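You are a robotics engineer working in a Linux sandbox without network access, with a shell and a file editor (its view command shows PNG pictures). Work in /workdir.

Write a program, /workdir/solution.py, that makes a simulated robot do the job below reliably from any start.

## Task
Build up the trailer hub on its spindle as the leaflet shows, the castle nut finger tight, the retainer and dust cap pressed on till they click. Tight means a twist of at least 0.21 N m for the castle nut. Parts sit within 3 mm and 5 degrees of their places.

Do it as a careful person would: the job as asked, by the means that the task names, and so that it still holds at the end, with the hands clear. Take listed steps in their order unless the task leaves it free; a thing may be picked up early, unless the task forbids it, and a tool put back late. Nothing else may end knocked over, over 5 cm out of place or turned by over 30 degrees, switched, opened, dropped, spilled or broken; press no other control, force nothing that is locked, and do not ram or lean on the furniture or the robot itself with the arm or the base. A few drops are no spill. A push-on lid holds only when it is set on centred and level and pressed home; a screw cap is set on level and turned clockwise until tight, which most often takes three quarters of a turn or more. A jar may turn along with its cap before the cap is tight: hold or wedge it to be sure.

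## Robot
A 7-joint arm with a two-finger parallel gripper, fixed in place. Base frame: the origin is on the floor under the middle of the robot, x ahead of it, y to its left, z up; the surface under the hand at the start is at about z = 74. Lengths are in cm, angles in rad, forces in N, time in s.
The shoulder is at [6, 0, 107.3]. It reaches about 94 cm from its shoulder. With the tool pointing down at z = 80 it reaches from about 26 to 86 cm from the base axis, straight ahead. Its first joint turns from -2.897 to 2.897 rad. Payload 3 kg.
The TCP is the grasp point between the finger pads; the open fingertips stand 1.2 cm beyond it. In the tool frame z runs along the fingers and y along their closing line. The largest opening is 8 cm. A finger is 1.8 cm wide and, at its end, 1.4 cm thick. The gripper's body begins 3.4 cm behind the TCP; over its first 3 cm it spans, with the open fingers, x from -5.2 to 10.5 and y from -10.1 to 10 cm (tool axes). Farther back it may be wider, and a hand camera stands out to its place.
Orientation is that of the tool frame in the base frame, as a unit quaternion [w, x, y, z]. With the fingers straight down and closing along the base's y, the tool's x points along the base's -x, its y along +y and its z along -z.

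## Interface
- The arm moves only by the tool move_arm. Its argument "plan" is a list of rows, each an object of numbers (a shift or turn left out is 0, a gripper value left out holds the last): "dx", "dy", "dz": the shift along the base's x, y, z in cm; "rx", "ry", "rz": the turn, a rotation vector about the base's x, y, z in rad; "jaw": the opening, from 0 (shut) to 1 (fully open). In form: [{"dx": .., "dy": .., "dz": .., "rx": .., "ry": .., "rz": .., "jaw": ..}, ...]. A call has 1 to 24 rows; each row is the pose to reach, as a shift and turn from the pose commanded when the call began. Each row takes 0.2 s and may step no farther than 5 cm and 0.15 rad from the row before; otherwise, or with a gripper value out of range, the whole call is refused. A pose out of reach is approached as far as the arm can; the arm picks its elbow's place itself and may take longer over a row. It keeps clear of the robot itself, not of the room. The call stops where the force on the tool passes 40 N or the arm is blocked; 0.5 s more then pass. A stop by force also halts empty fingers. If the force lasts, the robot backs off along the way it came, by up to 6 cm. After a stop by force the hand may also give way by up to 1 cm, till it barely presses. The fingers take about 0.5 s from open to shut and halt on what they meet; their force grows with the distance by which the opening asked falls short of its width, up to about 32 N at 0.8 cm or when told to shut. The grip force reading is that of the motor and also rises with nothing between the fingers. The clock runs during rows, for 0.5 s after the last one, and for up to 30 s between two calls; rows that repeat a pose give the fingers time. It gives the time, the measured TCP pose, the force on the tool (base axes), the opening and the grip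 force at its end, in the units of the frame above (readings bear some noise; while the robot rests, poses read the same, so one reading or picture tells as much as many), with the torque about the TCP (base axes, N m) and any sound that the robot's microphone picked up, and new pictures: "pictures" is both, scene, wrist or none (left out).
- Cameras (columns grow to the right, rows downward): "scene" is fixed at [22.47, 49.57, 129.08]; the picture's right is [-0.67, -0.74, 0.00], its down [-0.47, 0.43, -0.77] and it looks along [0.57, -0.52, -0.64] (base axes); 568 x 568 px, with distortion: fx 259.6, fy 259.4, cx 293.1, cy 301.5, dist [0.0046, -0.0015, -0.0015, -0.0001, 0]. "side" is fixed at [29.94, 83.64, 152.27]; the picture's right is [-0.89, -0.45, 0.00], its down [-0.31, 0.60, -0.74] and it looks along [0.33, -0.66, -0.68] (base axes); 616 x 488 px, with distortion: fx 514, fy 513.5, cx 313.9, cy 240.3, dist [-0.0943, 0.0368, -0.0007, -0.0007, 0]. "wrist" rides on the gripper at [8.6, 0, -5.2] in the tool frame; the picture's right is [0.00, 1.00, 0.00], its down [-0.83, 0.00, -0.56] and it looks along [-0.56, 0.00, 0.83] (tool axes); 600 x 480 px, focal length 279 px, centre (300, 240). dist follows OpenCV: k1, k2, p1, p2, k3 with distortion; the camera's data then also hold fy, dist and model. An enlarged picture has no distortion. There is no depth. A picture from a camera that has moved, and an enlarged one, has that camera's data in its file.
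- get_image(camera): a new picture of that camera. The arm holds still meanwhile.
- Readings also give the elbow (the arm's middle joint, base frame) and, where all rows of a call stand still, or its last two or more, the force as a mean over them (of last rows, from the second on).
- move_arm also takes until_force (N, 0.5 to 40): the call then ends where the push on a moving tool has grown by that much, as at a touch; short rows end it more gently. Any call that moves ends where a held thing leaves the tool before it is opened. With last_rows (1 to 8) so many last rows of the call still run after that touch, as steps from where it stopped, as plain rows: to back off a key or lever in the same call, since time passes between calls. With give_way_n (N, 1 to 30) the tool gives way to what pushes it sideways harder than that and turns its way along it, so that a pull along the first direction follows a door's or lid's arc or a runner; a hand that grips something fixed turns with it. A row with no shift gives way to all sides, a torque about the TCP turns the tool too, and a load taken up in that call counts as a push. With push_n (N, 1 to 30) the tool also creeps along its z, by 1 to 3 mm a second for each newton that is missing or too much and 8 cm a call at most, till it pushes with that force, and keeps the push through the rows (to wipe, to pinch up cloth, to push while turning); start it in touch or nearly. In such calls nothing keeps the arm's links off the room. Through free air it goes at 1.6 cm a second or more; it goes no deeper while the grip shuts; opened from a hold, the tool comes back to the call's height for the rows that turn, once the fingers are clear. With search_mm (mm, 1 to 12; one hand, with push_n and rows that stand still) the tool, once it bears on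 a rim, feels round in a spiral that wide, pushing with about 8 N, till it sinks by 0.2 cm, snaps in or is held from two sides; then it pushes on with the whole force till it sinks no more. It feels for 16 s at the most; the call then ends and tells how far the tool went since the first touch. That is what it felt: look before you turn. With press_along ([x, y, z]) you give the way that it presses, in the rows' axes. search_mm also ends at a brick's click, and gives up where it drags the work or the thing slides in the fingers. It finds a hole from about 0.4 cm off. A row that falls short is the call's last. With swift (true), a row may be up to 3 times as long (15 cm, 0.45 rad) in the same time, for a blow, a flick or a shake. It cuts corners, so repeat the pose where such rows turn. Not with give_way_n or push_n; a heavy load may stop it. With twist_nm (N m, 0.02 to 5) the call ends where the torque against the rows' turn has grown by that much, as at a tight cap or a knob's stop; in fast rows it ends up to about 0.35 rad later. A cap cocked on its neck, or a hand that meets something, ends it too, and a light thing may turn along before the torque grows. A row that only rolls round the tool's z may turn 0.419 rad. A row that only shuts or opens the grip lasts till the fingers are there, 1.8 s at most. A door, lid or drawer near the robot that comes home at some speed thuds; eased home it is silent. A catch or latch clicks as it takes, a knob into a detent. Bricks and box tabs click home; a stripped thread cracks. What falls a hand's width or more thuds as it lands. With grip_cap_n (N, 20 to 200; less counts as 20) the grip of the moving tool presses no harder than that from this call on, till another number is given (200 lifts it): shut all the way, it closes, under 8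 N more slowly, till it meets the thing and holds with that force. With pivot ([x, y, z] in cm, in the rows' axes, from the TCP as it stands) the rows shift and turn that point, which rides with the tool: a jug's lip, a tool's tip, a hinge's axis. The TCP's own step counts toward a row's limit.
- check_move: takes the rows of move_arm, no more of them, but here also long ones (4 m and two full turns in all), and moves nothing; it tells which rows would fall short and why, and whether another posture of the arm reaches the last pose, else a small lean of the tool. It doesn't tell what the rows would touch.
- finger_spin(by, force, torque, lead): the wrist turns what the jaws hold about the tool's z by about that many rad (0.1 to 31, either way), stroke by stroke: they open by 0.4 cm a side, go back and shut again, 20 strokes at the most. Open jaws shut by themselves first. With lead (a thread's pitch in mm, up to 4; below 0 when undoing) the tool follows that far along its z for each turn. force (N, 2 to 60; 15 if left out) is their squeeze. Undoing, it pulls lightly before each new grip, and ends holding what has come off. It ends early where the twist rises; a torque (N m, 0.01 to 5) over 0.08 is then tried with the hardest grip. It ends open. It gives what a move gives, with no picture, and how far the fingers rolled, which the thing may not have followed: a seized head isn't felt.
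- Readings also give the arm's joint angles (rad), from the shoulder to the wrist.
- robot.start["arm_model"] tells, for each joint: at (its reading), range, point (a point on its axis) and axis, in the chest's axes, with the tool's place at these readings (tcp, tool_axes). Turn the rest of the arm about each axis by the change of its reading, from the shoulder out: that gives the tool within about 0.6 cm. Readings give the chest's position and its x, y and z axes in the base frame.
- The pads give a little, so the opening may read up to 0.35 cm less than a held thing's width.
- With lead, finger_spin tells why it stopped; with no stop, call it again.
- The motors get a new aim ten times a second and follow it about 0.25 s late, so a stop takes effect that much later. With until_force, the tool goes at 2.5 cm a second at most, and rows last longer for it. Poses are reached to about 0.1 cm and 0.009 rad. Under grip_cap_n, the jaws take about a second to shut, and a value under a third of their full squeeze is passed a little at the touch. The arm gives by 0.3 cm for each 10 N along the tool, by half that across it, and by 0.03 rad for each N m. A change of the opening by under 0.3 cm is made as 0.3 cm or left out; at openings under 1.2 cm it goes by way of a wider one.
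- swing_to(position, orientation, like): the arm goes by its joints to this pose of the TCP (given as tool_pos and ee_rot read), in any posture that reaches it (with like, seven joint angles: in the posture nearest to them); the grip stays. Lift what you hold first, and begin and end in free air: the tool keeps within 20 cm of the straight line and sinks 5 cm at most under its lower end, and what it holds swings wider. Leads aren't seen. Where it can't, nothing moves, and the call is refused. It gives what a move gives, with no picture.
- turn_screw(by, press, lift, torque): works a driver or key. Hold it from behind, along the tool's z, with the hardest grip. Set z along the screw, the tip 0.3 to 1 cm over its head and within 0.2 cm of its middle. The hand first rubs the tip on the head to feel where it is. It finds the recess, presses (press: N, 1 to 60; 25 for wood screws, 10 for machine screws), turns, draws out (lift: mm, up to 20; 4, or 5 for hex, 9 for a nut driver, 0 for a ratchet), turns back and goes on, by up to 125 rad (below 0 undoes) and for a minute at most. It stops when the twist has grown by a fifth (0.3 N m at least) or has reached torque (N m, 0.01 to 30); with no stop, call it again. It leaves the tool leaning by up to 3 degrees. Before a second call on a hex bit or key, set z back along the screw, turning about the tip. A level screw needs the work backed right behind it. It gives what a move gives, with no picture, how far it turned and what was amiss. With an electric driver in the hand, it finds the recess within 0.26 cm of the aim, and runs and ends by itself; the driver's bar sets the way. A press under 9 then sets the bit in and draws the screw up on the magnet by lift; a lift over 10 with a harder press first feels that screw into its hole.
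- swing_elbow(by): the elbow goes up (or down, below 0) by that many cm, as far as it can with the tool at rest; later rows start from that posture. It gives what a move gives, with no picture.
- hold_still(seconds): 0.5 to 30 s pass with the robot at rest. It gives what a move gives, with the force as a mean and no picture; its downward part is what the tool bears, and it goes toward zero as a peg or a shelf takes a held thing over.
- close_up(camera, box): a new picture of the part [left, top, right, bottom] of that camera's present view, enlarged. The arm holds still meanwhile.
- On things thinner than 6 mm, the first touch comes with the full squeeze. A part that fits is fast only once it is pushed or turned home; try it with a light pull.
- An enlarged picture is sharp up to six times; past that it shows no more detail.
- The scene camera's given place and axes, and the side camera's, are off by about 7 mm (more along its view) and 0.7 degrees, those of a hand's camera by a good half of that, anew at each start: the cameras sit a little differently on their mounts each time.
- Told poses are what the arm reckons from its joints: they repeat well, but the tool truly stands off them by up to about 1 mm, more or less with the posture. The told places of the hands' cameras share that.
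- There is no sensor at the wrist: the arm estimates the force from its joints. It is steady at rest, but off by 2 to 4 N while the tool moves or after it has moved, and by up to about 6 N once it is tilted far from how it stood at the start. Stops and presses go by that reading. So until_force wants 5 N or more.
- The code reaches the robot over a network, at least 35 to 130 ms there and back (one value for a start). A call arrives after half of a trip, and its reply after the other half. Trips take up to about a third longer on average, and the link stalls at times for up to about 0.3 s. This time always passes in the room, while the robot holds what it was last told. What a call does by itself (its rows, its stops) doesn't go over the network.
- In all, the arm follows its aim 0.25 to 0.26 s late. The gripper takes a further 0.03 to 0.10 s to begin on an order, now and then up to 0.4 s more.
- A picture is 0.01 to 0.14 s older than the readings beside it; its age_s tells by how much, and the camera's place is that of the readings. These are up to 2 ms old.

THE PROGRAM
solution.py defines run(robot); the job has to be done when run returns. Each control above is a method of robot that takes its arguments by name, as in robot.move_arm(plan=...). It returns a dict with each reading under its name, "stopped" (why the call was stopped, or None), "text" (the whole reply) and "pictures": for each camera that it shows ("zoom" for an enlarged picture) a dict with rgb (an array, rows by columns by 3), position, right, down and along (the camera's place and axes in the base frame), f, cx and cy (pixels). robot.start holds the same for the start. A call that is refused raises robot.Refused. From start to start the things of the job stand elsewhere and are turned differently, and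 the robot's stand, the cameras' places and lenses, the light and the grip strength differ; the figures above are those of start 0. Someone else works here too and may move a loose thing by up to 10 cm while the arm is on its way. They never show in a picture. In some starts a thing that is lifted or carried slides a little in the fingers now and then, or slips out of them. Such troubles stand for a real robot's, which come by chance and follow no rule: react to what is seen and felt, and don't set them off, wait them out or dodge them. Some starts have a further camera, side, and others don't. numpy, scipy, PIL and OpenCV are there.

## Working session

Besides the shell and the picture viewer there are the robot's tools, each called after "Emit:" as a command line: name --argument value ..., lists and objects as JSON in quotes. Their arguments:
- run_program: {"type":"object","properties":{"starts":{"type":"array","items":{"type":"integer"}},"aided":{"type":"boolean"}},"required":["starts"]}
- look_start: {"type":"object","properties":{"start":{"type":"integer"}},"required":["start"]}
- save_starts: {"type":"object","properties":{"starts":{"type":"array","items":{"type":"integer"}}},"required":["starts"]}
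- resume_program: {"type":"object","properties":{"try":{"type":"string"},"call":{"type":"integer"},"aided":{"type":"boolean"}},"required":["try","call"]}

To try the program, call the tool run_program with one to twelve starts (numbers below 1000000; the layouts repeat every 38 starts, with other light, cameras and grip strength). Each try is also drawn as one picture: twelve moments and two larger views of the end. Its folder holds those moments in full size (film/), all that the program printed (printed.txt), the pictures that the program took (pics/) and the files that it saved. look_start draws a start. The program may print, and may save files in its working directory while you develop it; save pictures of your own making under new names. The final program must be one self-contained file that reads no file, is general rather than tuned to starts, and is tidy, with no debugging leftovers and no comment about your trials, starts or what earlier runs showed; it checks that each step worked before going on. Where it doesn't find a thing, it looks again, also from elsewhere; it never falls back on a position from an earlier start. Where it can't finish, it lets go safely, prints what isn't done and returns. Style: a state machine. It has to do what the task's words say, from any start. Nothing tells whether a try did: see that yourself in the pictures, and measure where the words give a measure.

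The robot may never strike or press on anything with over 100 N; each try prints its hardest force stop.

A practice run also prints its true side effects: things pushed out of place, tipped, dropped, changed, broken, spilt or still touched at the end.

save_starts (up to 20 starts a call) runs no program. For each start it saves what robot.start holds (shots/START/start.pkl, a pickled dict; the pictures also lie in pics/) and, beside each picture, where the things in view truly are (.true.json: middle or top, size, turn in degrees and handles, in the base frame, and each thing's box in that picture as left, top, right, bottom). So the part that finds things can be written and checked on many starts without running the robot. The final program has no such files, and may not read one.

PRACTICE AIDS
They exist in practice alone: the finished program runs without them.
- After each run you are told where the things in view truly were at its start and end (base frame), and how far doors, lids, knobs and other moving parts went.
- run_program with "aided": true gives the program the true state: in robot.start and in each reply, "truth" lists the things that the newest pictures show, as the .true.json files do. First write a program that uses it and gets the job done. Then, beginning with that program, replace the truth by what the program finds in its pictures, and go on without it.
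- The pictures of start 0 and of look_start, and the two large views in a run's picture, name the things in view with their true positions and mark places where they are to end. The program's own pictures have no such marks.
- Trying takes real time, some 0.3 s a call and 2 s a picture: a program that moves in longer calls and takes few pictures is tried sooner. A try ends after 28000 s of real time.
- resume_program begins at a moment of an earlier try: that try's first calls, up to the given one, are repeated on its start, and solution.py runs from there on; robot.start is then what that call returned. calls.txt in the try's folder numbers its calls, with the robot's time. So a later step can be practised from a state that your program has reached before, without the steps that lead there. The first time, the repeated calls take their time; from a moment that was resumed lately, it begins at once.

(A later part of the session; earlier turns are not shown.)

```bash
cd /workdir && cat src/b_arm.py src/c_plan.py
```

```text
# ---------------------------------------------------------------- arm and camera

ROLL_MIDDLE, ROLL_REACH = 0.78, 2.6      # the yaws that the wrist allows, counted from the arm's bearing
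TIP = 1.2                                # the fingertips stand this far beyond the TCP


class Interrupted(Exception):
    """A move through free air didn't get to its end."""


def bearing(point):
    return np.arctan2(point[..., 1], point[..., 0] - SHOULDER[0])


def tool_axes(yaw, tilt=0.0):
    """The fingers point down; a tilt above 0 lowers the camera's side of the hand."""
    return turn(yaw * UP) @ turn(-tilt * ACROSS) @ DOWN


def attitude(position, axes):
    """The tool's lean about x and y and its yaw, the yaw counted the way the wrist gets there."""
    lean = lean_of(-axes[:, 2])
    across = turn(-lean) @ axes[:, 1]
    middle = bearing(position) + ROLL_MIDDLE
    return lean + UP * (middle + wrap(np.arctan2(-across[0], across[1]) - middle))


def axes_of(attitude):
    return turn(attitude * [1, 1, 0]) @ tool_axes(attitude[2])


class Arm:
    """Moves the tool to poses in the base frame and keeps the newest readings."""

    def __init__(self, robot):
        self.robot = robot
        self.sounds, self.lost_hold = "", False
        self.read(robot.start)

    def read(self, reply, aim=None):
        """Takes in a reply. aim is the commanded position and attitude, if the call ran as planned.
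        Rows count from the commanded pose, so that is followed here, evened out against the readings."""
        self.position, self.opening = np.array(reply["tool_pos"], float), reply["opening"]
        self.orientation, self.joints = reply["ee_rot"], np.array(reply["joint angles"], float)
        self.axes = Rotation.from_quat(np.roll(self.orientation, -1)).as_matrix()
        self.sounds += str(reply.get("heard") or "")
        self.lost_hold |= "left the tool" in (reply["stopped"] or "")
        reached = np.r_[self.position, attitude(self.position, self.axes)]
        if aim is None or reply["stopped"] or np.abs(reached - aim).max() > 0.35:
            self.aim, self.readings = reached, 1
        else:
            self.readings = min(self.readings + 1, 5)
            self.aim = aim + (reached - aim) / self.readings
        return reply

    @property
    def pose(self):
        return Pose(self.position, self.axes)

    @property
    def heard_click(self):
        return "snap" in self.sounds or "click" in self.sounds

    def jaws(self, opening):
        self.read(self.robot.move_arm(plan=[{"jaw": float(np.clip(opening / 8, 0, 1))}]), self.aim)

    def push(self, force):
        """Presses along the fingers, giving way to the sides."""
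        self.read(self.robot.move_arm(plan=[{}] * 8, push_n=force, give_way_n=3))

    def spin(self, way, torque, lead):
        """Screws what is held on (way 1) or off (way -1) by some turns. Tells what stopped it, or None."""
        return self.read(self.robot.finger_spin(by=31 * way, force=15, torque=torque, lead=lead * way))["stopped"]

    def take_posture(self, joints):
        """Swings the arm into the posture nearest to these joint angles; the tool ends where it is now."""
        with suppress(self.robot.Refused):
            self.read(self.robot.swing_to(position=self.position.tolist(), orientation=self.orientation, like=joints.tolist()))

    def follow(self, aims, **options):
        """Runs through these positions and attitudes in one call. Tells what stopped it, or None."""
        plan = []
        for aim in aims:
            rotation = Rotation.from_matrix(axes_of(aim[3:]) @ axes_of(self.aim[3:]).T).as_rotvec()
            row = np.r_[aim[:3] - self.aim[:3], rotation]
            plan.append(dict(zip(("dx", "dy", "dz", "rx", "ry", "rz"), map(float, row))))
        return self.read(self.robot.move_arm(plan=plan, **options), aims[-1])["stopped"]

    def move(self, position, axes=None, step=4.5, settle=0, **options):
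        """Goes straight to the pose. Tells what stopped it on the way, or None."""
        goal = np.r_[position, attitude(position, axes_of(self.aim[3:]) if axes is None else axes)]
        for _ in range(12):
            way = goal - self.aim
            count = int(max(np.linalg.norm(way[:3]) / step, (np.linalg.norm(way[3:5]) + abs(way[5])) / 0.14)) + 1
            aims = [self.aim + way * k / count for k in range(1, count + 1)]
            if count <= 20:
                return self.follow(aims + [goal] * settle, **options)
            stopped = self.follow(aims[:20], **options)
            if stopped:
                return stopped
        return "the arm doesn't get on"

    def go(self, position, axes=None, **options):
        stopped = self.move(position, axes, **options)
        if stopped or np.linalg.norm(self.position - position) > 1.0:
            raise Interrupted(stopped or "the pose is out of reach")

    def rise(self, height):
        if self.position[2] < height - 0.5:
            self.go(at_height(self.aim, height), step=3.0)

    def travel(self, position, axes, height):
        """Goes to the pose, crossing the bench no lower than that height."""
        self.rise(height)
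        if position[2] < height - 0.5:
            self.go(at_height(position, height), axes)
        self.go(position, axes, settle=2)

    def feel_down(self, position, axes=None, force=6.0, step=0.25):
        """Goes down slowly till it touches something. Tells how far above the goal it ended."""
        self.move(position, axes, step, until_force=force)
        return self.position[2] - position[2]


class Eye:
    """The hand camera."""

    def __init__(self, arm):
        self.arm, self.mount = arm, np.zeros(6)
        self.first_pose, self.first = arm.pose, self.wide()

    def wide(self):
        return View(self.arm.robot.get_image(camera="wrist")["pictures"]["wrist"], self.mount)

    def close(self, shape, pose, margin):
        """An enlarged picture of the shape and that many cm round it."""
        points = self.first_pose.place(self.arm.pose.local(pose.place(shape.above[0])))
        pixels, size = self.first.project(points), self.first.size
        extent = np.ptp(pixels, axis=0) + 2 * margin * self.first.scale(points.mean(0))
        box = np.round(size * np.clip((extent / size).max(), 1 / 6, 0.9) / 20) * 20
        box = np.round(size * box[0] / size[0])
        corner = np.clip(np.round((pixels.min(0) + pixels.max(0) - box) / 2), 0, size - box)
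        reply = self.arm.robot.close_up(camera="wrist", box=[int(v) for v in (*corner, *(corner + box))])
        return View(reply["pictures"]["zoom"], self.mount)

    def calibrate(self, sightings):
        """Sets the camera's mount so that all sightings, each (view, points, pixels), show one spindle,
        and gives that spindle."""
        def spindle_at(x):
            return Pose(at_height(x[6:8], BENCH), turn(x[8] * UP))

        def misfit(x):
            errors = [(view.project(spindle_at(x).place(points), x[:6]) - pixels).ravel() / np.sqrt(len(points))
                      for view, _, points, pixels in sightings]
            return np.concatenate([*errors, x[:3] / 0.4, x[3:6] / 0.007])

        last = sightings[-1][1]
        x = least_squares(misfit, np.r_[self.mount, last.foot[:2], last.yaw], x_scale="jac").x
        self.mount[:] = x[:6]
        return spindle_at(x)


# ---------------------------------------------------------------- the parts and the room for the hand

@dataclass(eq=False)
class Part:
    name: str
    look: str
    shape: Shape
    width: float                         # between the fingers
    grip: float                          # height of the TCP over its foot
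    seat: float                          # height of its foot over the bench once it is fitted
    touch: float                         # and where it first bears when it is lowered
    fitting: str = "slip"                # "slip", "screw" or "press"
    squash: float = 0.0                  # a soft part is squeezed by just this much

    @property
    def opening(self):
        """Of the fingers round it."""
        return min(self.width + 2.0, 8.0)

    def lies_alike(self, one, other):
        """Whether a grasp for one of these poses suits the other."""
        spin = wrap(one.yaw - other.yaw, self.shape.period) if self.shape.period and one.tilt < 0.1 else 0
        shift = np.linalg.norm(one.middle(self.shape) - other.middle(self.shape))
        return shift < 0.7 and np.linalg.norm(one.axis - other.axis) < 0.15 and abs(spin) < 0.15

    def columns(self, pose):
        """Upright cylinders (x, y, radius, top) that enclose the part."""
        x, y, z = pose.middle(self.shape)
        if self.shape is HUB:
            return [(x, y, radius, pose.foot[2] + top) for radius, top in ((6.2, 2.0), (5.7, 4.8), (2.85, 8.0))]
        return [(x, y, 4.6 if on_rest(self, pose) else self.shape.radius, z + self.shape.depth(np.pi - pose.tilt))]


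PARTS = [Part("grease seal", "seal", SEAL, 4.6, 1.35, 3.8, 3.8, squash=1.1),
         Part("inner bearing", "bearing", NARROW_END_UP, 4.4, 1.0, 4.7, 4.7),
         Part("wheel hub", "hub", HUB, 5.7, 6.3, 4.35, 4.35),
         Part("outer bearing", "bearing", WIDE_END_UP, 4.4, 1.8, 10.2, 10.2),
         Part("spindle washer", "washer", WASHER, 3.8, 0.95, 11.7, 11.7),
         Part("castle nut", "nut", NUT, 2.9, 1.8, 12.0, 13.0, "screw"),
         Part("nut retainer", "retainer", RETAINER, 3.3, 1.35, 13.5, 13.8, "press"),
         Part("dust cap", "cap", CAP, 4.7, 2.4, 11.77, 12.22, "press")]
WHEEL_HUB, NUT_RETAINER, DUST_CAP = PARTS[2], PARTS[6], PARTS[7]
PLATE_HEIGHT, FLANGE_HEIGHT = 0.5, 2.0
REST_HEIGHT = 1.6                        # of the wooden rail that the washer lies on
ARM_LENGTH = 71.94                       # from the shoulder to the wrist, stretched
LEAFLET_SLOPE = np.radians(28)
GRASP_TILTS = (0, 0.12, 0.22, 0.33, 0.42, 0.5, 0.58, -0.12, -0.22, -0.33, -0.44, -0.55, -0.66, -0.78, -0.9, -1.0)
RELEASE_TILTS = np.linspace(-1.0, 0.5, 76)
TIPPING_COST = 12.0                      # of pushing a lying part upright instead of gripping it
NO_WAY = 999.0                           # the cost of a pose that the hand can't take


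def on_rest(part, pose):
    return part.shape is WASHER and abs(pose.foot[2] - BENCH - REST_HEIGHT) < 0.4 and pose.tilt < 0.1


def rail_yaw(view, washer):
    """The direction in which the wooden rest under the washer is longest."""
    offsets = level_grid(5.0, 0.2)
    wood = view.sample(view.colours()["wood"], (washer.foot - REST_HEIGHT / 2 * UP + offsets)[None])[0]
    wood *= np.linalg.norm(offsets, axis=1) < 5.0
    if wood.sum() < 50:
        return 0.0
    spread = np.cov(offsets[:, :2].T, aweights=wood)
    return 0.5 * np.arctan2(2 * spread[0, 1], spread[0, 0] - spread[1, 1])


def box_points(x, y, z, spacing=1.6):
    sides = [np.linspace(low, high, int(np.ceil((high - low) / spacing)) + 1) for low, high in (x, y, z)]
    return np.array(list(product(*sides)))


HAND_BODY = np.vstack([box_points((-3.2, 3.2), (-10.1, 10.1), (-3.4, -3.4)),
                       box_points((-5.2, -5.2), (-10.1, 10.1), (-4.2, -4.2)),
                       box_points((-5.2, 3.2), (-10.1, 10.1), (-11, -5.9), 2.9),
                       box_points((4.8, 8.0), (-3.5, 3.5), (-3.4, -3.4)),
                       box_points((9.8, 9.8), (-3.5, 3.5), (-4.9, -4.9)),
                       box_points((6, 11.5), (-3.5, 3.5), (-11, -6.8), 3.0)])


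def finger_points(opening):
    inner = opening / 2
    finger = np.vstack([box_points((-0.9, 0.9), (inner, inner + 1.5), (-1.0, TIP), 2.2),
                        box_points((-1.0, 1.0), (inner, inner + 3.2), (-2.2, -2.2), 2.0)])
    return np.vstack([finger, finger * [1, -1, 1]])


def hand_depth(tilt):
    """How far the fingertips, or at a steep tilt the hand's body, reach under the TCP."""
    sine, cosine = np.abs(np.sin(tilt)), np.cos(tilt)
    return np.maximum(TIP * cosine + 0.9 * sine, np.where(tilt < 0, 5.15 * sine - 4.4 * cosine, 9.75 * sine - 5.05 * cosine))


def wrist_of(positions, axes):
    """Where the wrist's middle is for each pose of the tool."""
    along = axes[:, :, 2]
    knuckle = positions - 20.7 * along
    out = knuckle - SHOULDER
    return knuckle - 8.8 * unit(out - (out * along).sum(1, keepdims=True) * along)


def within_reach(positions, axes):
    """For each pose of the tool, whether the arm's length and the wrist's roll and bend allow it."""
    roll = np.arctan2(-axes[:, 0, 1], axes[:, 1, 1]) - bearing(positions)
    stretch = np.linalg.norm(wrist_of(positions, axes) - SHOULDER, axis=1)
    outward = np.arcsin((unit((positions - SHOULDER) * [1, 1, 0]) * axes[:, :, 2]).sum(1))
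    return ((np.abs(wrap(roll - ROLL_MIDDLE)) < ROLL_REACH) & (stretch < ARM_LENGTH - 0.2)
            & (outward < 0.013 * level_distance(positions, SHOULDER) - 0.14))


@dataclass
class Surroundings:
    columns: list                        # the things on the bench, as upright cylinders
    leaflet: Pose
    failed: list                         # poses of the tool that came to nothing

    def room(self, positions, axes, opening):
        """For each pose of the tool, the least distance of hand and forearm from the things on the bench."""
        fingers = finger_points(opening)
        tool_points = np.vstack([fingers, HAND_BODY, np.outer([-13, -18, -23], UP)])
        wrist = wrist_of(positions, axes)
        back = unit(SHOULDER - wrist)
        left = unit(np.cross(axes[:, :, 2], back))
        forearm = [wrist + along * back + side * left for along in (0, 5, 10, 15, 20) for side in (-0.5, 3.5, 7.5)]
        points = np.concatenate([positions[:, None] + np.einsum("nij,kj->nki", axes, tool_points),
                                 np.stack(forearm, 1)], 1).astype(np.float32)
        radii = np.r_[np.zeros(len(tool_points) - 3), np.full(3, 5.0), np.full(len(forearm), 5.3)]
        ahead, aside, above = np.moveaxis(self.leaflet.local(points), -1, 0)
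        gaps = np.maximum(above * np.sin(LEAFLET_SLOPE) - ahead * np.cos(LEAFLET_SLOPE), np.abs(aside) - 30)
        gaps[:, len(fingers):] = np.minimum(gaps, above + 1.0)[:, len(fingers):]
        for x, y, radius, top in self.columns:
            out, over = np.hypot(points[..., 0] - x, points[..., 1] - y) - radius, points[..., 2] - top
            gaps = np.minimum(gaps, np.where((out > 0) & (over > 0), np.hypot(out, over), np.maximum(out, over)))
        return (gaps - radii).min(1)

    def cost(self, positions, axes, opening):
        """For each pose of the tool, what speaks against it: little room, or an earlier failure like it."""
        room = self.room(positions, axes, opening)
        cost = 2 * np.maximum(2 - room, 0) + 12 * np.maximum(0.7 - room, 0) + NO_WAY * (room < -2.5)
        for pose in self.failed:
            unlike = ((positions - pose.foot) ** 2).sum(1) / 16 + 4 * ((axes - pose.axes) ** 2).sum((1, 2))
            cost = cost + 6 * np.exp(-unlike)
        return cost


@dataclass
class Grasp:
    axes: np.ndarray
    shift: np.ndarray                    # of the TCP from the part's middle
    cost: float
    direct: bool = False                 # the part can go straight on to the spindle in this grasp
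    stroke: tuple = ()                   # or it isn't gripped at all, but tipped up along these further shifts

    def tool_pose(self, part, place):
        return Pose(place.middle(part.shape) + self.shift, self.axes)


def closing_directions(part, pose):
    """A yaw of the tool that suits the part, and the period after which another does (0: all do)."""
    if np.sin(pose.tilt) > 0.1:
        return np.arctan2(pose.axis[1], pose.axis[0]), np.pi
    if on_rest(part, pose):
        return pose.yaw, np.pi
    if part.shape.period:
        return pose.yaw + np.pi / 2, part.shape.period
    return bearing(pose.foot), 0.0


def plan_grasp(part, pose, surroundings, floor=BENCH):
    """The grasp that reaches the part with room to spare and lets the hand stand it most nearly upright.
    The TCP stays above the floor."""
    shape, middle = part.shape, pose.middle(part.shape)
    support = middle[2] - shape.depth(pose.tilt)
    facing, period = closing_directions(part, pose)
    yaws, tilts, shorts = np.array(list(product(facing + np.arange(24) * np.pi / 12, GRASP_TILTS, (0, 0.4, 0.8, 1.2)))).T
    sine, cosine = np.abs(np.sin(tilts)), np.cos(tilts)
    askew = np.abs(wrap(yaws - facing, period)) if period else 0 * yaws
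    able = ((shorts == 0) | (tilts != 0) & (shorts < TIP * sine + 0.9 * cosine - 0.45)) & (askew < 0.3)
    if pose.place(np.outer(shape.widest, UP))[:, 2].max() < support + 0.45 and not on_rest(part, pose):
        able &= shorts == 0              # only the lowest corner of a tilted finger meets such a low rim
        shorts = TIP * sine - 0.65 * cosine
    ahead = np.c_[np.cos(yaws), np.sin(yaws), 0 * yaws]
    anchor = pose.place(part.grip * UP) if pose.tilt < 0.1 or shape is HUB else middle
    positions = anchor - (shorts * np.sign(tilts))[:, None] * ahead
    lowest = BENCH + hand_depth(tilts) if on_rest(part, pose) else support + hand_depth(tilts) - 0.2
    positions[:, 2] = np.maximum(max(anchor[2], floor), lowest)
    axes = np.array([tool_axes(yaw, tilt) for yaw, tilt in zip(yaws, tilts)])
    able &= within_reach(positions, axes)
    lean = np.arctan2(ahead @ pose.axis, pose.axis[2])
    left_over = np.abs(wrap((lean + tilts)[:, None] - RELEASE_TILTS)).min(1)
    cost = (2 * (tilts != 0) + 4 * np.abs(tilts) + 3 * np.maximum(shorts, 0) + 5 * askew + 12 * left_over
            + 0.3 * np.abs(wrap(yaws - bearing(middle))) + NO_WAY * ~able)
    cost[able] += surroundings.cost(positions[able], axes[able], part.opening)
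    best = cost.argmin()
    direct = tilts[best] == 0 and pose.tilt < 0.1 and (askew[best] < 0.1 or shape is not NUT)
    return Grasp(axes[best], positions[best] - middle, cost[best], direct)


def plan_tipping(shape, pose, surroundings):
    """The stroke of the shut fingers that pushes a lying part over its rim on to its foot."""
    ahead = unit(pose.axis * [1, 1, 0])
    down = shape.radius * (np.cos(pose.tilt) * ahead - np.sin(pose.tilt) * UP)
    rim = pose.place(shape.widest.min() * UP) + down
    edge = pose.place((FLANGE_HEIGHT if shape is HUB else shape.height) * UP) - down
    angles = np.linspace(0, pose.tilt + 0.2 - np.arctan(2 * shape.radius / shape.height), 16)
    path = [rim + turn(angle * np.cross(ahead, UP)) @ (edge - rim) + 0.9 * ahead + 0.2 * UP for angle in angles]
    path = np.array([path[0] + 2 * ahead, *path])
    outward, options = np.cross(heading(bearing(rim)), UP), []
    for askew, lean in product(np.arange(12) * np.pi / 6, (0, 0.15, 0.3, 0.45, 0.6)):
        axes = np.tile(turn(lean * outward) @ tool_axes(np.arctan2(ahead[1], ahead[0]) + askew), (len(path), 1, 1))
        cost = (TIPPING_COST + 4 * lean + 3 * abs(wrap(askew, np.pi / 2))
                + (surroundings.cost(path, axes, 0) + NO_WAY * ~within_reach(path, axes)).max())
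        options.append(Grasp(axes[0], path[0] - pose.middle(shape), cost, stroke=tuple(path[1:] - path[0])))
    return min(options, key=lambda grasp: grasp.cost)


def plan_set_down(part, held, start, chart, surroundings):
    """The tool's pose that stands the held part as upright as it can on a free spot within easy reach, or None."""
    shape = part.shape
    tilt = max(RELEASE_TILTS, key=lambda tilt: (tool_axes(0, tilt) @ held.axis)[2])
    standing = Pose(tool_axes(0, tilt) @ held.foot, tool_axes(0, tilt) @ held.axes)
    height = max(shape.depth(standing.tilt) - standing.middle(shape)[2], hand_depth(tilt))
    grid, radius = chart.grid[::10, ::10], level_distance(chart.grid[::10, ::10], SHOULDER)
    near, far = (48, 56) if tilt < -0.6 else (42, 72)
    green, green_around = (chart.share("green", 0, 0, shape.radius + margin)[::10, ::10] for margin in (3, 10))
    free = (green > 0.97) & chart.seen[::10, ::10] & (radius > near) & (radius < far)
    spots = grid[free] + height * UP
    if not len(spots):
        return None
    gaps = [level_distance(spots, np.array([x, y, 0])) - size - shape.radius - (11 if top > BENCH + 4 else 5)
            for x, y, size, top in surroundings.columns]
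    gaps.append(-surroundings.leaflet.local(spots)[:, 0] - shape.radius - 12)
    spot_costs = (0.05 * level_distance(spots, start.foot) + np.maximum(-np.min(gaps, axis=0), 0)
                  + 15 * (1 - green_around[free]))
    chosen, rolls = np.array(list(product(np.argsort(spot_costs)[:40], range(-3, 7)))).T
    positions = spots[chosen]
    axes = np.array([tool_axes(bearing(spot) + roll * np.pi / 6, tilt) for spot, roll in zip(positions, rolls)])
    cost = (spot_costs[chosen] + (0.1 + abs(tilt)) * np.abs(rolls) + NO_WAY * ~within_reach(positions, axes)
            + surroundings.cost(positions, axes, part.opening))
    return Pose(positions[cost.argmin()], axes[cost.argmin()]) if cost.min() < NO_WAY else None
```

```bash
cd /workdir && cat src/a_vision.py
```

```text
"""Builds up the trailer hub on its spindle in the leaflet's order.

The hand camera is calibrated on the spindle. Each part is then found on the bench, gripped,
measured in the fingers, fitted, and measured once more in its place. Lengths are in cm.
"""
from contextlib import suppress
from dataclasses import dataclass, field
from itertools import islice, product

import cv2
import numpy as np
from scipy.ndimage import binary_opening
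from scipy.optimize import least_squares
from scipy.spatial.transform import Rotation

BENCH = 74.0
SHOULDER = np.array([6.0, 0.0, 107.3])
ALONG, ACROSS, UP = np.eye(3)
DOWN = np.diag([-1.0, 1.0, -1.0])        # the tool's axes with the fingers straight down
FAINT_MATCH, GOOD_MATCH, SURE_MATCH = 0.35, 0.6, 0.75    # shares of a shape's edges that a picture confirms


def turn(vector):
    return Rotation.from_rotvec(vector).as_matrix()


def unit(vector):
    return vector / np.maximum(np.linalg.norm(vector, axis=-1, keepdims=True), 1e-9)


def heading(angle):
    return np.array([np.cos(angle), np.sin(angle), 0.0])


def at_height(point, z):
    return np.r_[point[:2], z]


def lean_of(axis):
    """The rotation vector that tips the vertical onto this axis."""
    side = np.cross(UP, axis)
    return unit(side) * np.arctan2(np.linalg.norm(side), axis[2])


def level_distance(a, b):
    return np.linalg.norm((a - b)[..., :2], axis=-1)


def wrap(angle, period=2 * np.pi):
    return (angle + period / 2) % period - period / 2


def ramp(x, low, high):
    return np.clip((x - low) / (high - low), 0, 1)


def span(reach, step):
    count = int(np.ceil(reach / step))
    return np.arange(-count, count + 1) * step


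def lattice(*lines):
    """All sums of one vector out of each (direction, reach, step) line."""
    points = np.zeros((1, 3))
    for direction, reach, step in lines:
        points = (points[:, None] + span(reach, step)[:, None] * direction).reshape(-1, 3)
    return points


def level_grid(reach, step):
    return lattice((ALONG, reach, step), (ACROSS, reach, step))


# ---------------------------------------------------------------- shapes

def ring(radius, z, x=0.0, y=0.0, count=64):
    """Points and tangents along a level circle."""
    a = (np.arange(count) + 0.5) * 2 * np.pi / count
    return (np.c_[x + radius * np.cos(a), y + radius * np.sin(a), np.full(count, z)],
            np.c_[-np.sin(a), np.cos(a), np.zeros(count)])


def line(start, end, count):
    start, end = np.array(start, float), np.array(end, float)
    share = (np.arange(count)[:, None] + 0.5) / count
    return start + share * (end - start), np.tile(unit(end - start), (count, 1))


def outline(corners, z, count):
    return [line([*a, z], [*b, z], count) for a, b in zip(corners, np.roll(corners, -1, 0))]


def lathe(*profile):
    """The inside test of a solid of revolution with this (radius, z) profile."""
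    cell = 0.025
    grid = np.zeros((600, 300), np.uint8)
    cv2.fillPoly(grid, [np.round(np.array(profile) / cell).astype(np.int32) + [0, 4]], 1)
    grid = cv2.erode(grid, np.ones((5, 5), np.uint8)) > 0

    def inside(p):
        row = np.clip(p[..., 2] / cell + 4.5, 0, 599).astype(int)
        return grid[row, np.minimum(np.hypot(p[..., 0], p[..., 1]) / cell + 0.5, 299).astype(int)]
    return inside


class Shape:
    """The edges that show from above and from below, and the solid that hides some of them."""

    def __init__(self, edges, profile, inside=None, under_edges=None, period=0.0, tilts=()):
        self.above, self.below = ([np.vstack(column) for column in zip(*side)] for side in (edges, under_edges or edges))
        self.profile, self.inside = np.array(profile, float), inside or lathe(*profile)
        self.radius, self.height = self.profile.max(0)
        self.widest = self.profile[self.profile[:, 0] == self.radius, 1]    # the heights at which it has that radius
        self.period = period            # of its turn about the axis; 0 for a round thing
        self.tilts = tilts              # at which it may come to rest after a fall

    def depth(self, tilt):
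        """How far the lowest point lies under the middle."""
        radius, z = self.profile.T
        return (radius * np.sin(tilt) - (z - self.height / 2) * np.cos(tilt)).max()


LEANING = (0.15, 0.33)
OVERTURNED = (np.pi, np.pi - 0.15, np.pi - 0.33)


def round_shape(rings, overturned_rings, profile, tilts):
    """The rings are the (radius, z) of the edges, as it stands upright and as it stands upside down."""
    height = max(z for _, z in profile)
    return Shape([ring(*r) for r in rings], profile, tilts=tilts,
                 under_edges=[ring(radius, height - z) for radius, z in overturned_rings])


def hub_shape():
    edges = [ring(*r) for r in [(2.85, 7.956), (2.786, 8.0), (2.485, 8.0), (2.392, 7.866), (6.189, 2.036)]]
    edges += [ring(0.492, 4.753, x, y, 16) for x, y in product((-3.588, 3.588), repeat=2)]
    under_edges = [ring(*r) for r in [(6.09, 1.2), (6.19, 1.312), (6.19, 2.08), (2.847, 0), (2.512, 0), (2.849, 1.204),
                                      (2.842, 8.0), (1.906, 1.91), (1.395, 2.058)]]
    profile = [(2.4, 0), (2.85, 0), (2.85, 1.2), (6.1, 1.2), (6.2, 1.3), (6.2, 2.05), (2.85, 2.05), (2.85, 8.0), (2.4, 8.0)]
    return Shape(edges, profile, under_edges=under_edges, period=np.pi / 2, tilts=(2.09, *LEANING))


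def nut_shape():
    """A hexagon with a bore, and a small block standing over each flat."""
    normals = np.array([heading(k * np.pi / 3)[:2] for k in range(6)])
    corners = np.array([1.648 * heading((k + 0.5) * np.pi / 3)[:2] for k in range(6)])
    edges = outline(corners, 0.0, 14) + outline(corners, 1.292, 8) + [ring(0.966, z, count=32) for z in (0, 1.292)]
    edges += [line([*corner, 0], [*corner, 1.292], 10) for corner in corners]
    for normal in normals:
        side = 0.316 * np.array([-normal[1], normal[0]])
        for middle in (0.985 * normal, 1.263 * normal):
            edges += [line([*(middle - side), 1.766], [*(middle + side), 1.766], 4)]
            edges += [line([*end, 1.35], [*end, 1.72], 2) for end in (middle - side, middle + side)]

    def inside(p):
        out, z = (p[..., :2] @ normals.T).max(-1), p[..., 2]
        square = (p[..., :2] ** 2).sum(-1)
        body = (out < 1.4) & (square > 1.0) & (z > 0.03) & (z < 1.26)
        return body | (out > 1.0) & (out < 1.245) & (square - out ** 2 < 0.088) & (z > 1.2) & (z < 1.745)
    profile = [(1.43, 0), (1.43, 1.29), (1.26, 1.78)]
    return Shape(edges, profile, inside, period=np.pi / 3, tilts=(*OVERTURNED, np.pi / 2, *LEANING))


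def spindle_shape(with_plate):
    shaft = lathe((0, 3.8), (1.6, 3.8), (1.6, 4.5), (1.25, 4.7), (1.25, 11.3), (0.95, 11.7),
                  (0.95, 12.93), (0.78, 13.11), (0, 13.11))
    edges = [ring(0.777, 13.11), ring(0.943, 12.935), ring(1.25, 11.31), ring(1.6, 4.5)]
    edges += [ring(0.5, 0.81, x, y, 20) for x, y in product((-3.6, 3.6), (-5.6, 5.6))]
    if with_plate:
        edges += outline(np.array([(5, 7), (-5, 7), (-5, -7), (5, -7)]), 0.5, 40)

    def inside(p):
        return shaft(p) | (np.abs(p[..., :2]).max(-1) < 2.5) & (p[..., 2] < 3.8)
    return Shape(edges, [(8.6, 0), (0.78, 13.11)], inside, period=np.pi)


SPINDLE, SPINDLE_AND_PLATE = spindle_shape(False), spindle_shape(True)
HUB, NUT = hub_shape(), nut_shape()
SEAL_FACE = [(2.287, 0.836), (2.226, 0.897), (1.724, 0.897), (1.622, 0.795), (2.284, 0.046), (1.644, 0.085)]
SEAL = round_shape(SEAL_FACE, SEAL_FACE, [(1.63, 0), (2.3, 0), (2.3, 0.9), (1.63, 0.9)], (np.pi / 2, *LEANING))
BEARING_BORE = [(1.418, 1.497), (1.27, 1.345), (1.317, 0.077)]
NARROW_END = [*BEARING_BORE, (1.87, 1.4), (1.73, 1.496), (1.905, 1.23), (2.17, 0.116)]
WIDE_END = [*BEARING_BORE, (2.187, 1.376), (2.093, 1.493), (1.868, 0.092)]
NARROW_END_UP = round_shape(
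    NARROW_END, WIDE_END, [(1.28, 0), (2.2, 0), (2.2, 0.2), (1.88, 1.4), (1.76, 1.5), (1.42, 1.5), (1.28, 1.35)],
    (*OVERTURNED, 1.83, *LEANING))
WIDE_END_UP = round_shape(
    WIDE_END, NARROW_END, [(1.28, 0), (1.88, 0), (2.2, 1.3), (2.2, 1.4), (2.09, 1.5), (1.42, 1.5), (1.28, 1.35)],
    (*OVERTURNED, 1.31, *LEANING))
WASHER_FACE = [(1.893, 0.263), (1.843, 0.3), (1.038, 0.3), (0.975, 0.24), (1.877, 0.03), (0.994, 0.03)]
WASHER = round_shape(WASHER_FACE, WASHER_FACE, [(0.98, 0), (1.9, 0), (1.9, 0.3), (0.98, 0.3)], (*LEANING, 0.55))
RETAINER = round_shape(
    [(1.626, 0.995), (1.58, 1.04), (0.637, 1.04), (0.587, 0.99), (0.597, 0.63), (1.625, 0.05)],
    [(1.626, 0.99), (1.46, 0.99), (1.346, 0.869), (1.351, 0.435), (0.588, 0.381), (1.625, 0.05)],
    [(1.35, 0), (1.63, 0), (1.63, 1.04), (0.6, 1.04), (0.6, 0.63), (1.35, 0.63)], (*OVERTURNED, np.pi / 2, *LEANING))
CAP = round_shape(
    [(2.239, 3.14), (2.588, 0.804), (2.33, 0.802)],
    [(2.041, 3.207), (2.248, 3.206), (2.357, 3.077), (2.359, 2.615), (2.591, 2.606), (2.341, 0.315)],
    [(2.0, 0), (2.2, 0), (2.33, 0.15), (2.33, 0.6), (2.59, 0.6), (2.59, 0.8), (2.33, 0.8), (2.33, 2.88),
     (2.24, 3.14), (0, 3.2), (0, 2.9), (2.0, 2.9)], (*OVERTURNED, 1.69, *LEANING))


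@dataclass
class Pose:
    """Where a shape stands: the middle of its foot, its axes, and how well the picture agreed."""
    foot: np.ndarray
    axes: np.ndarray = field(default_factory=lambda: np.eye(3))
    match: float = 0.0

    @property
    def axis(self):
        return self.axes[:, 2]

    @property
    def tilt(self):
        return np.arccos(np.clip(self.axis[2], -1, 1))

    @property
    def lying(self):
        return np.sin(self.tilt) > 0.8

    @property
    def yaw(self):
        return np.arctan2(self.axes[1, 0], self.axes[0, 0])

    def place(self, points):
        return self.foot + points @ self.axes.T

    def local(self, points):
        return (points - self.foot) @ np.linalg.inv(self.axes).T

    def middle(self, shape):
        return self.foot + self.axis * shape.height / 2

    def moved(self, shape, move):
        """Shifted by move[:3], and turned by move[3:] about the shape's middle."""
        return pose_about(shape, self.middle(shape) + move[:3], turn(move[3:]) @ self.axes)


def pose_about(shape, middle, axes):
    return Pose(middle - axes[:, 2] * shape.height / 2, axes)


def poses_at_tilt(shape, middle, tilt):
    """The shape tilted that far in all directions, and turned about its own axis where that shows."""
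    level, lying = np.sin(tilt) < 0.01, np.sin(tilt) > 0.8
    directions = np.linspace(0, 2 * np.pi, 1 if level else int(25 * shape.radius) if lying else 12, endpoint=False)
    spin_step = min(0.12, 0.35 / shape.radius) if level else 0.4
    spins = [0.0] if lying or not shape.period else np.arange(0, shape.period, spin_step)
    return [pose_about(shape, middle, turn(direction * UP) @ turn(tilt * ACROSS) @ turn(spin * UP))
            for direction, spin in product(directions, spins)]


def best_of(poses):
    return max(poses, key=lambda pose: pose.match, default=Pose(np.zeros(3)))


# ---------------------------------------------------------------- pictures

class View:
    """One picture of the hand camera. mount is the camera's shift and turn off its told place."""

    def __init__(self, picture, mount):
        self.rgb, self.f, self.mount = picture["rgb"], picture["f"], mount
        self.centre = np.array([picture["cx"], picture["cy"]]) - 0.5
        u, _, vt = np.linalg.svd(np.array([picture["right"], picture["down"], picture["along"]], float).T)
        self.told = np.array(picture["position"], float), u @ vt
        self.size = np.array(self.rgb.shape[1::-1])
        self.tone = cv2.GaussianBlur(np.sqrt(self.rgb.astype(np.float32) / 255), (0, 0), 1.1)
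        self.known_edge_maps = {}

    def camera(self, mount=None):
        mount = self.mount if mount is None else mount
        origin, axes = self.told
        return origin + axes @ mount[:3], axes @ turn(mount[3:])

    def project(self, points, mount=None):
        origin, axes = self.camera(mount)
        p = (points - origin) @ axes
        return self.centre + self.f * p[..., :2] / np.maximum(p[..., 2:], 1e-3)

    def scale(self, point):
        """Pixels per cm at that point."""
        origin, axes = self.camera()
        return self.f / max((point - origin) @ axes[:, 2], 1.0)

    def holds(self, pixels, border=3):
        return ((pixels > border) & (pixels < self.size - 1 - border)).all(-1)

    def visible(self, shape, pose, hiders=()):
        """Points and tangents of the shape's edges that this camera can see, and each point's share in them.
        Points that fall together in the picture count as one; a shape that is mostly hidden counts less."""
        origin = self.camera()[0]
        points, tangents = shape.above if pose.local(origin)[2] > shape.height / 2 else shape.below
        placed = pose.place(points)
        steps = np.r_[np.arange(0.1, 3, 0.08), np.arange(3, 15, 0.2)]
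        rays = placed[:, None] + steps[:, None] * unit(origin - placed)[:, None]
        pixels, facing = self.project(placed), ~shape.inside(pose.local(rays)).any(1)
        seen = facing & self.holds(pixels)
        for inside, where in hiders:
            seen[seen] = ~inside(where.local(rays[seen])).any(1)
        shares = 1 / (np.abs(pixels[seen, None] - pixels[seen]).max(-1) < 3).sum(1)
        return points[seen], tangents[seen], shares / max(shares.sum(), 30) * min(2 * seen.sum() / max(facing.sum(), 1), 1)

    def normals(self, pose, points, tangents):
        pixels = self.project(pose.place(points))
        along = unit(self.project(pose.place(points + 0.01 * tangents)) - pixels)
        return pixels, along[:, ::-1] * [1, -1]

    def edges(self, pixels, normals, reach):
        """For each pixel the offset along its normal to a nearby edge, and whether there is one."""
        offsets = span(reach + 1, 0.5)
        profile = 0
        for side in (-1.5, 0, 1.5):
            at = pixels[:, None] + side * normals[:, None, ::-1] * [1, -1] + offsets[:, None] * normals[:, None]
            profile = profile + cv2.remap(self.tone, at.astype(np.float32), None, cv2.INTER_LINEAR,
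                                          borderMode=cv2.BORDER_REPLICATE) / 3
        slope = np.linalg.norm(profile[:, 2:] - profile[:, :-2], axis=2)
        before, here, after, offsets = slope[:, :-2], slope[:, 1:-1], slope[:, 2:], offsets[2:-2]
        peaks = (here >= before) & (here >= after) & (here > 0.006)
        score = peaks * np.sqrt(here) * np.exp(-(offsets / reach) ** 2)
        best = np.arange(len(pixels)), score.argmax(1)
        bend = np.minimum(before[best] - 2 * here[best] + after[best], -1e-6)
        return offsets[best[1]] + 0.25 * (before[best] - after[best]) / bend, peaks[best]

    def edge_maps(self, blur):
        """How clearly an edge runs through each pixel, for each of 12 directions of its normal."""
        if blur in self.known_edge_maps:
            return self.known_edge_maps[blur]
        tone = cv2.GaussianBlur(self.tone, (0, 0), blur)
        gx, gy = (cv2.Sobel(tone, cv2.CV_32F, *order, scale=blur / 8) for order in ((1, 0), (0, 1)))
        xx, yy, xy = (gx * gx).sum(2), (gy * gy).sum(2), (gx * gy).sum(2)
        maps = []
        for a in np.arange(12) * np.pi / 12:
            across = np.maximum(xx * np.cos(a) ** 2 + yy * np.sin(a) ** 2 + xy * np.sin(2 * a), 0)
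            edge = np.maximum(np.sqrt(across) - 2 * np.sqrt(np.maximum(xx + yy - across, 0)), 0)
            maps.append(edge / (edge + 0.02))
        return self.known_edge_maps.setdefault(blur, np.array(maps, np.float32))

    def colours(self):
        """How much each pixel looks like each material, judged against the bench's own green."""
        log = np.log(cv2.GaussianBlur(self.rgb.astype(np.float32), (0, 0), 0.7) + 8)
        bench = log[..., 1] - log[..., ::2].max(-1) > 0.06
        log = log - np.median(log[bench] if bench.any() else log[0], axis=0)
        red, blue, light = log[..., 0] - log[..., 1], log[..., 2] - log[..., 1], log[..., 1]
        dark = ramp(-light, 0.45, 0.7) * ramp(-red, -0.35, -0.25)
        green = ramp(-np.hypot(red, blue), -0.13, -0.06)
        return {"green": green * (1 - dark), "dark": dark, "other": 1 - green,
                "red": ramp(red, 0.33, 0.5) * ramp(blue, -0.2, -0.1),
                "blue": ramp(blue - red, 0.3, 0.7),
                "brass": ramp(-blue, 0.3, 0.45) * ramp(red, 0.15, 0.3),
                "wood": ramp(red - blue, 0.2, 0.35) * ramp(red, 0.15, 0.3),
                "steel": ramp(red, 0.07, 0.14) * ramp(-red, -0.45, -0.35) * ramp(blue, -0.05, 0.05) * (1 - dark)}

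    def sample(self, image, points):
        """The image's values at a grid of points in the room."""
        return cv2.remap(image.astype(np.float32), self.project(points).astype(np.float32), None, cv2.INTER_LINEAR)


def search(view, shape, poses, shifts, hiders, blur):
    """Yields these poses, each with all these shifts, beginning with the one whose edges show best."""
    maps, scores = view.edge_maps(blur), np.zeros((len(poses), len(shifts)))
    for pose, row in zip(poses, scores):
        points, tangents, shares = view.visible(shape, pose, hiders)
        if len(points) < 20:
            continue
        every = len(points) * len(shifts) // 600000 + 1
        points, tangents = points[::every], tangents[::every]
        normals = view.normals(pose, points, tangents)[1]
        bins = np.round(np.arctan2(normals[:, 1], normals[:, 0]) * 12 / np.pi).astype(int) % 12
        shifted = np.clip(view.project(pose.place(points) + shifts[:, None]) + 0.5, 0, view.size - 1).astype(int)
        row[:] = maps[bins, shifted[..., 1], shifted[..., 0]] @ shares[::every] * every
    while scores.max() > 0:
        which, shift = np.unravel_index(scores.argmax(), scores.shape)
        yield Pose(poses[which].foot + shifts[shift], poses[which].axes, scores.max())
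        scores[:, np.linalg.norm(shifts - shifts[shift], axis=1) < 0.15] = 0


def refine(view, shape, pose, ways, hiders, reaches):
    """Fits the pose to the edges in the view. ways has a row for each way in which it may move."""
    x = np.zeros(len(ways))

    def pose_at(x):
        return pose.moved(shape, x @ ways)

    def misfit(x):
        return ((view.project(pose_at(x).place(points[found])) - targets[found]) * normals[found]).sum(1)

    for reach in reaches:
        points, tangents, shares = view.visible(shape, pose_at(x), hiders)
        if len(points) < 20:
            return Pose(pose.foot, pose.axes)
        pixels, normals = view.normals(pose_at(x), points, tangents)
        offsets, found = view.edges(pixels, normals, reach)
        targets = pixels + offsets[:, None] * normals
        for _ in range(3):
            error = misfit(x)
            slopes = np.array([misfit(x + 1e-3 * step) - error for step in np.eye(len(x))]).T / 1e-3
            weighted = slopes.T * (0.5 / (1 + (error / (0.35 * reach)) ** 2))
            x = x - np.linalg.solve(weighted @ slopes + np.eye(len(x)), weighted @ error + x)
    result = pose_at(x)
    found[found] = np.abs(misfit(x)) < max(1.2, 0.028 * view.scale(result.foot))
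    result.match = shares @ binary_opening(found, np.ones(3))
    return result


def locate(view, shape, poses, shifts, ways, hiders=(), blur=2.0, reaches=(6, 4, 3, 2.5, 2, 2), starts=4):
    """The pose that fits the view best, refined from the most promising starts.
    A middling fit may have caught on the wrong edges, so the poses close to it are searched as well."""
    best = best_of([])
    for _ in range(2):
        for start in islice(search(view, shape, poses, shifts, hiders, blur), starts):
            best = best_of([best, refine(view, shape, start, ways, hiders, reaches)])
            if best.match > SURE_MATCH:
                return best
        if best.match < FAINT_MATCH:
            break
        turns = lattice(*[(unit(way), 0.08, 0.04) for way in ways[:, 3:] if np.linalg.norm(way) > 0.025])
        poses = [best.moved(shape, np.r_[0, 0, 0, rotation]) for rotation in turns]
        shifts = lattice(*[(unit(way), 0.24, 0.06) for way in ways[:, :3] if np.linalg.norm(way) > 0.07])
        blur, reaches = 1.5, reaches[2:]
    return best


def freedom(x=0.0, y=0.0, z=0.0, rx=0.0, ry=0.0, rz=0.0, axes=np.eye(3)):
    """Ways for refine: shifts along and turns about the given axes, each of the size to be expected."""
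    rows = np.diag([x, y, z, rx, ry, rz]) @ np.kron(np.eye(2), axes.T)
    return rows[np.abs(rows).sum(1) > 0]


# Each look is a list of bands round a thing's axis: material, height, inner and outer radius,
# and the shares of that material between which the band goes from unlike to like the thing.
LOOKS = {
    "spindle": [("dark", 0.8, 2.0, 5.2, 0.2, 1.0), ("green", 0.8, 8.5, 9.5, 0.1, 1.0)],
    "seal": [("red", 0.7, 1.7, 2.2, 0.1, 0.9), ("red", 0.5, 0, 0.8, 1.0, 0.0), ("green", 0.4, 3.2, 3.8, 0.0, 0.9)],
    "retainer": [("blue", 0.7, 0.7, 1.55, 0.1, 0.95), ("green", 0.5, 2.5, 3.1, 0.0, 0.9)],
    "washer": [("brass", 1.5, 1.1, 1.7, 0.1, 1.0), ("green", 0.5, 5.5, 6.5, 0.1, 0.8)],
    "hub": [("steel", 2.0, 3.0, 5.8, 0.2, 0.9), ("green", 1.5, 7.2, 8.2, 0.2, 0.8)],
    "nut": [("dark", 0.9, 0, 1.5, 0.2, 0.95), ("green", 0.9, 2.8, 3.4, 0.3, 0.95)],
    "cap": [("steel", 3.3, 0, 1.9, 0.4, 1.0), ("green", 2.5, 3.9, 4.6, 0.3, 0.95)],
    "bearing": [("other", 1.5, 1.45, 1.95, 0.4, 1.0), ("other", 1.5, 0, 0.9, 1.3, 0.2),
                ("red", 1.2, 1.4, 2.2, 0.6, 0.1), ("green", 0.7, 3.2, 3.8, 0.3, 0.95)],
}
CELL = 0.25
FINGER_ROW = 335                         # the open fingers cover the wide picture below this row


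class BenchMap:
    """A wide picture laid out on a level grid at the bench's height."""

    def __init__(self, view):
        origin, axes = view.camera()
        middle, side = origin + axes[:, 2] * (BENCH - origin[2]) / axes[2, 2], span(55.0, CELL)
        self.grid = np.stack(np.broadcast_arrays(middle[0] + side[:, None], middle[1] + side, BENCH), -1)
        pixels = view.project(self.grid)
        self.seen = view.holds(pixels) & (pixels[..., 1] < FINGER_ROW)
        self.view, self.colours = view, view.colours()

    def share(self, material, z, inner, outer):
        """For each cell, the share of that material in a band round it."""
        radius = np.hypot(*np.meshgrid(span(outer, CELL), span(outer, CELL)))
        band = ((radius >= inner) & (radius <= outer)).astype(np.float32)
        return cv2.filter2D(self.view.sample(self.colours[material], self.grid + z * UP), -1, band / band.sum())

    def places(self, look, allowed=True, count=3):
        """The places that resemble the look most, as (score, foot)."""
        score = np.prod([ramp(self.share(*band[:4]), *band[4:]) for band in LOOKS[look]], axis=0)
        score = cv2.GaussianBlur(score * (self.seen & allowed), (0, 0), 1.5)
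        found = []
        while len(found) < count and score.max() > 0.15:
            foot = self.grid.reshape(-1, 3)[score.argmax()]
            found.append((score.max(), foot))
            score[level_distance(self.grid, foot) < LOOKS[look][-1][3]] = 0
        return found
```

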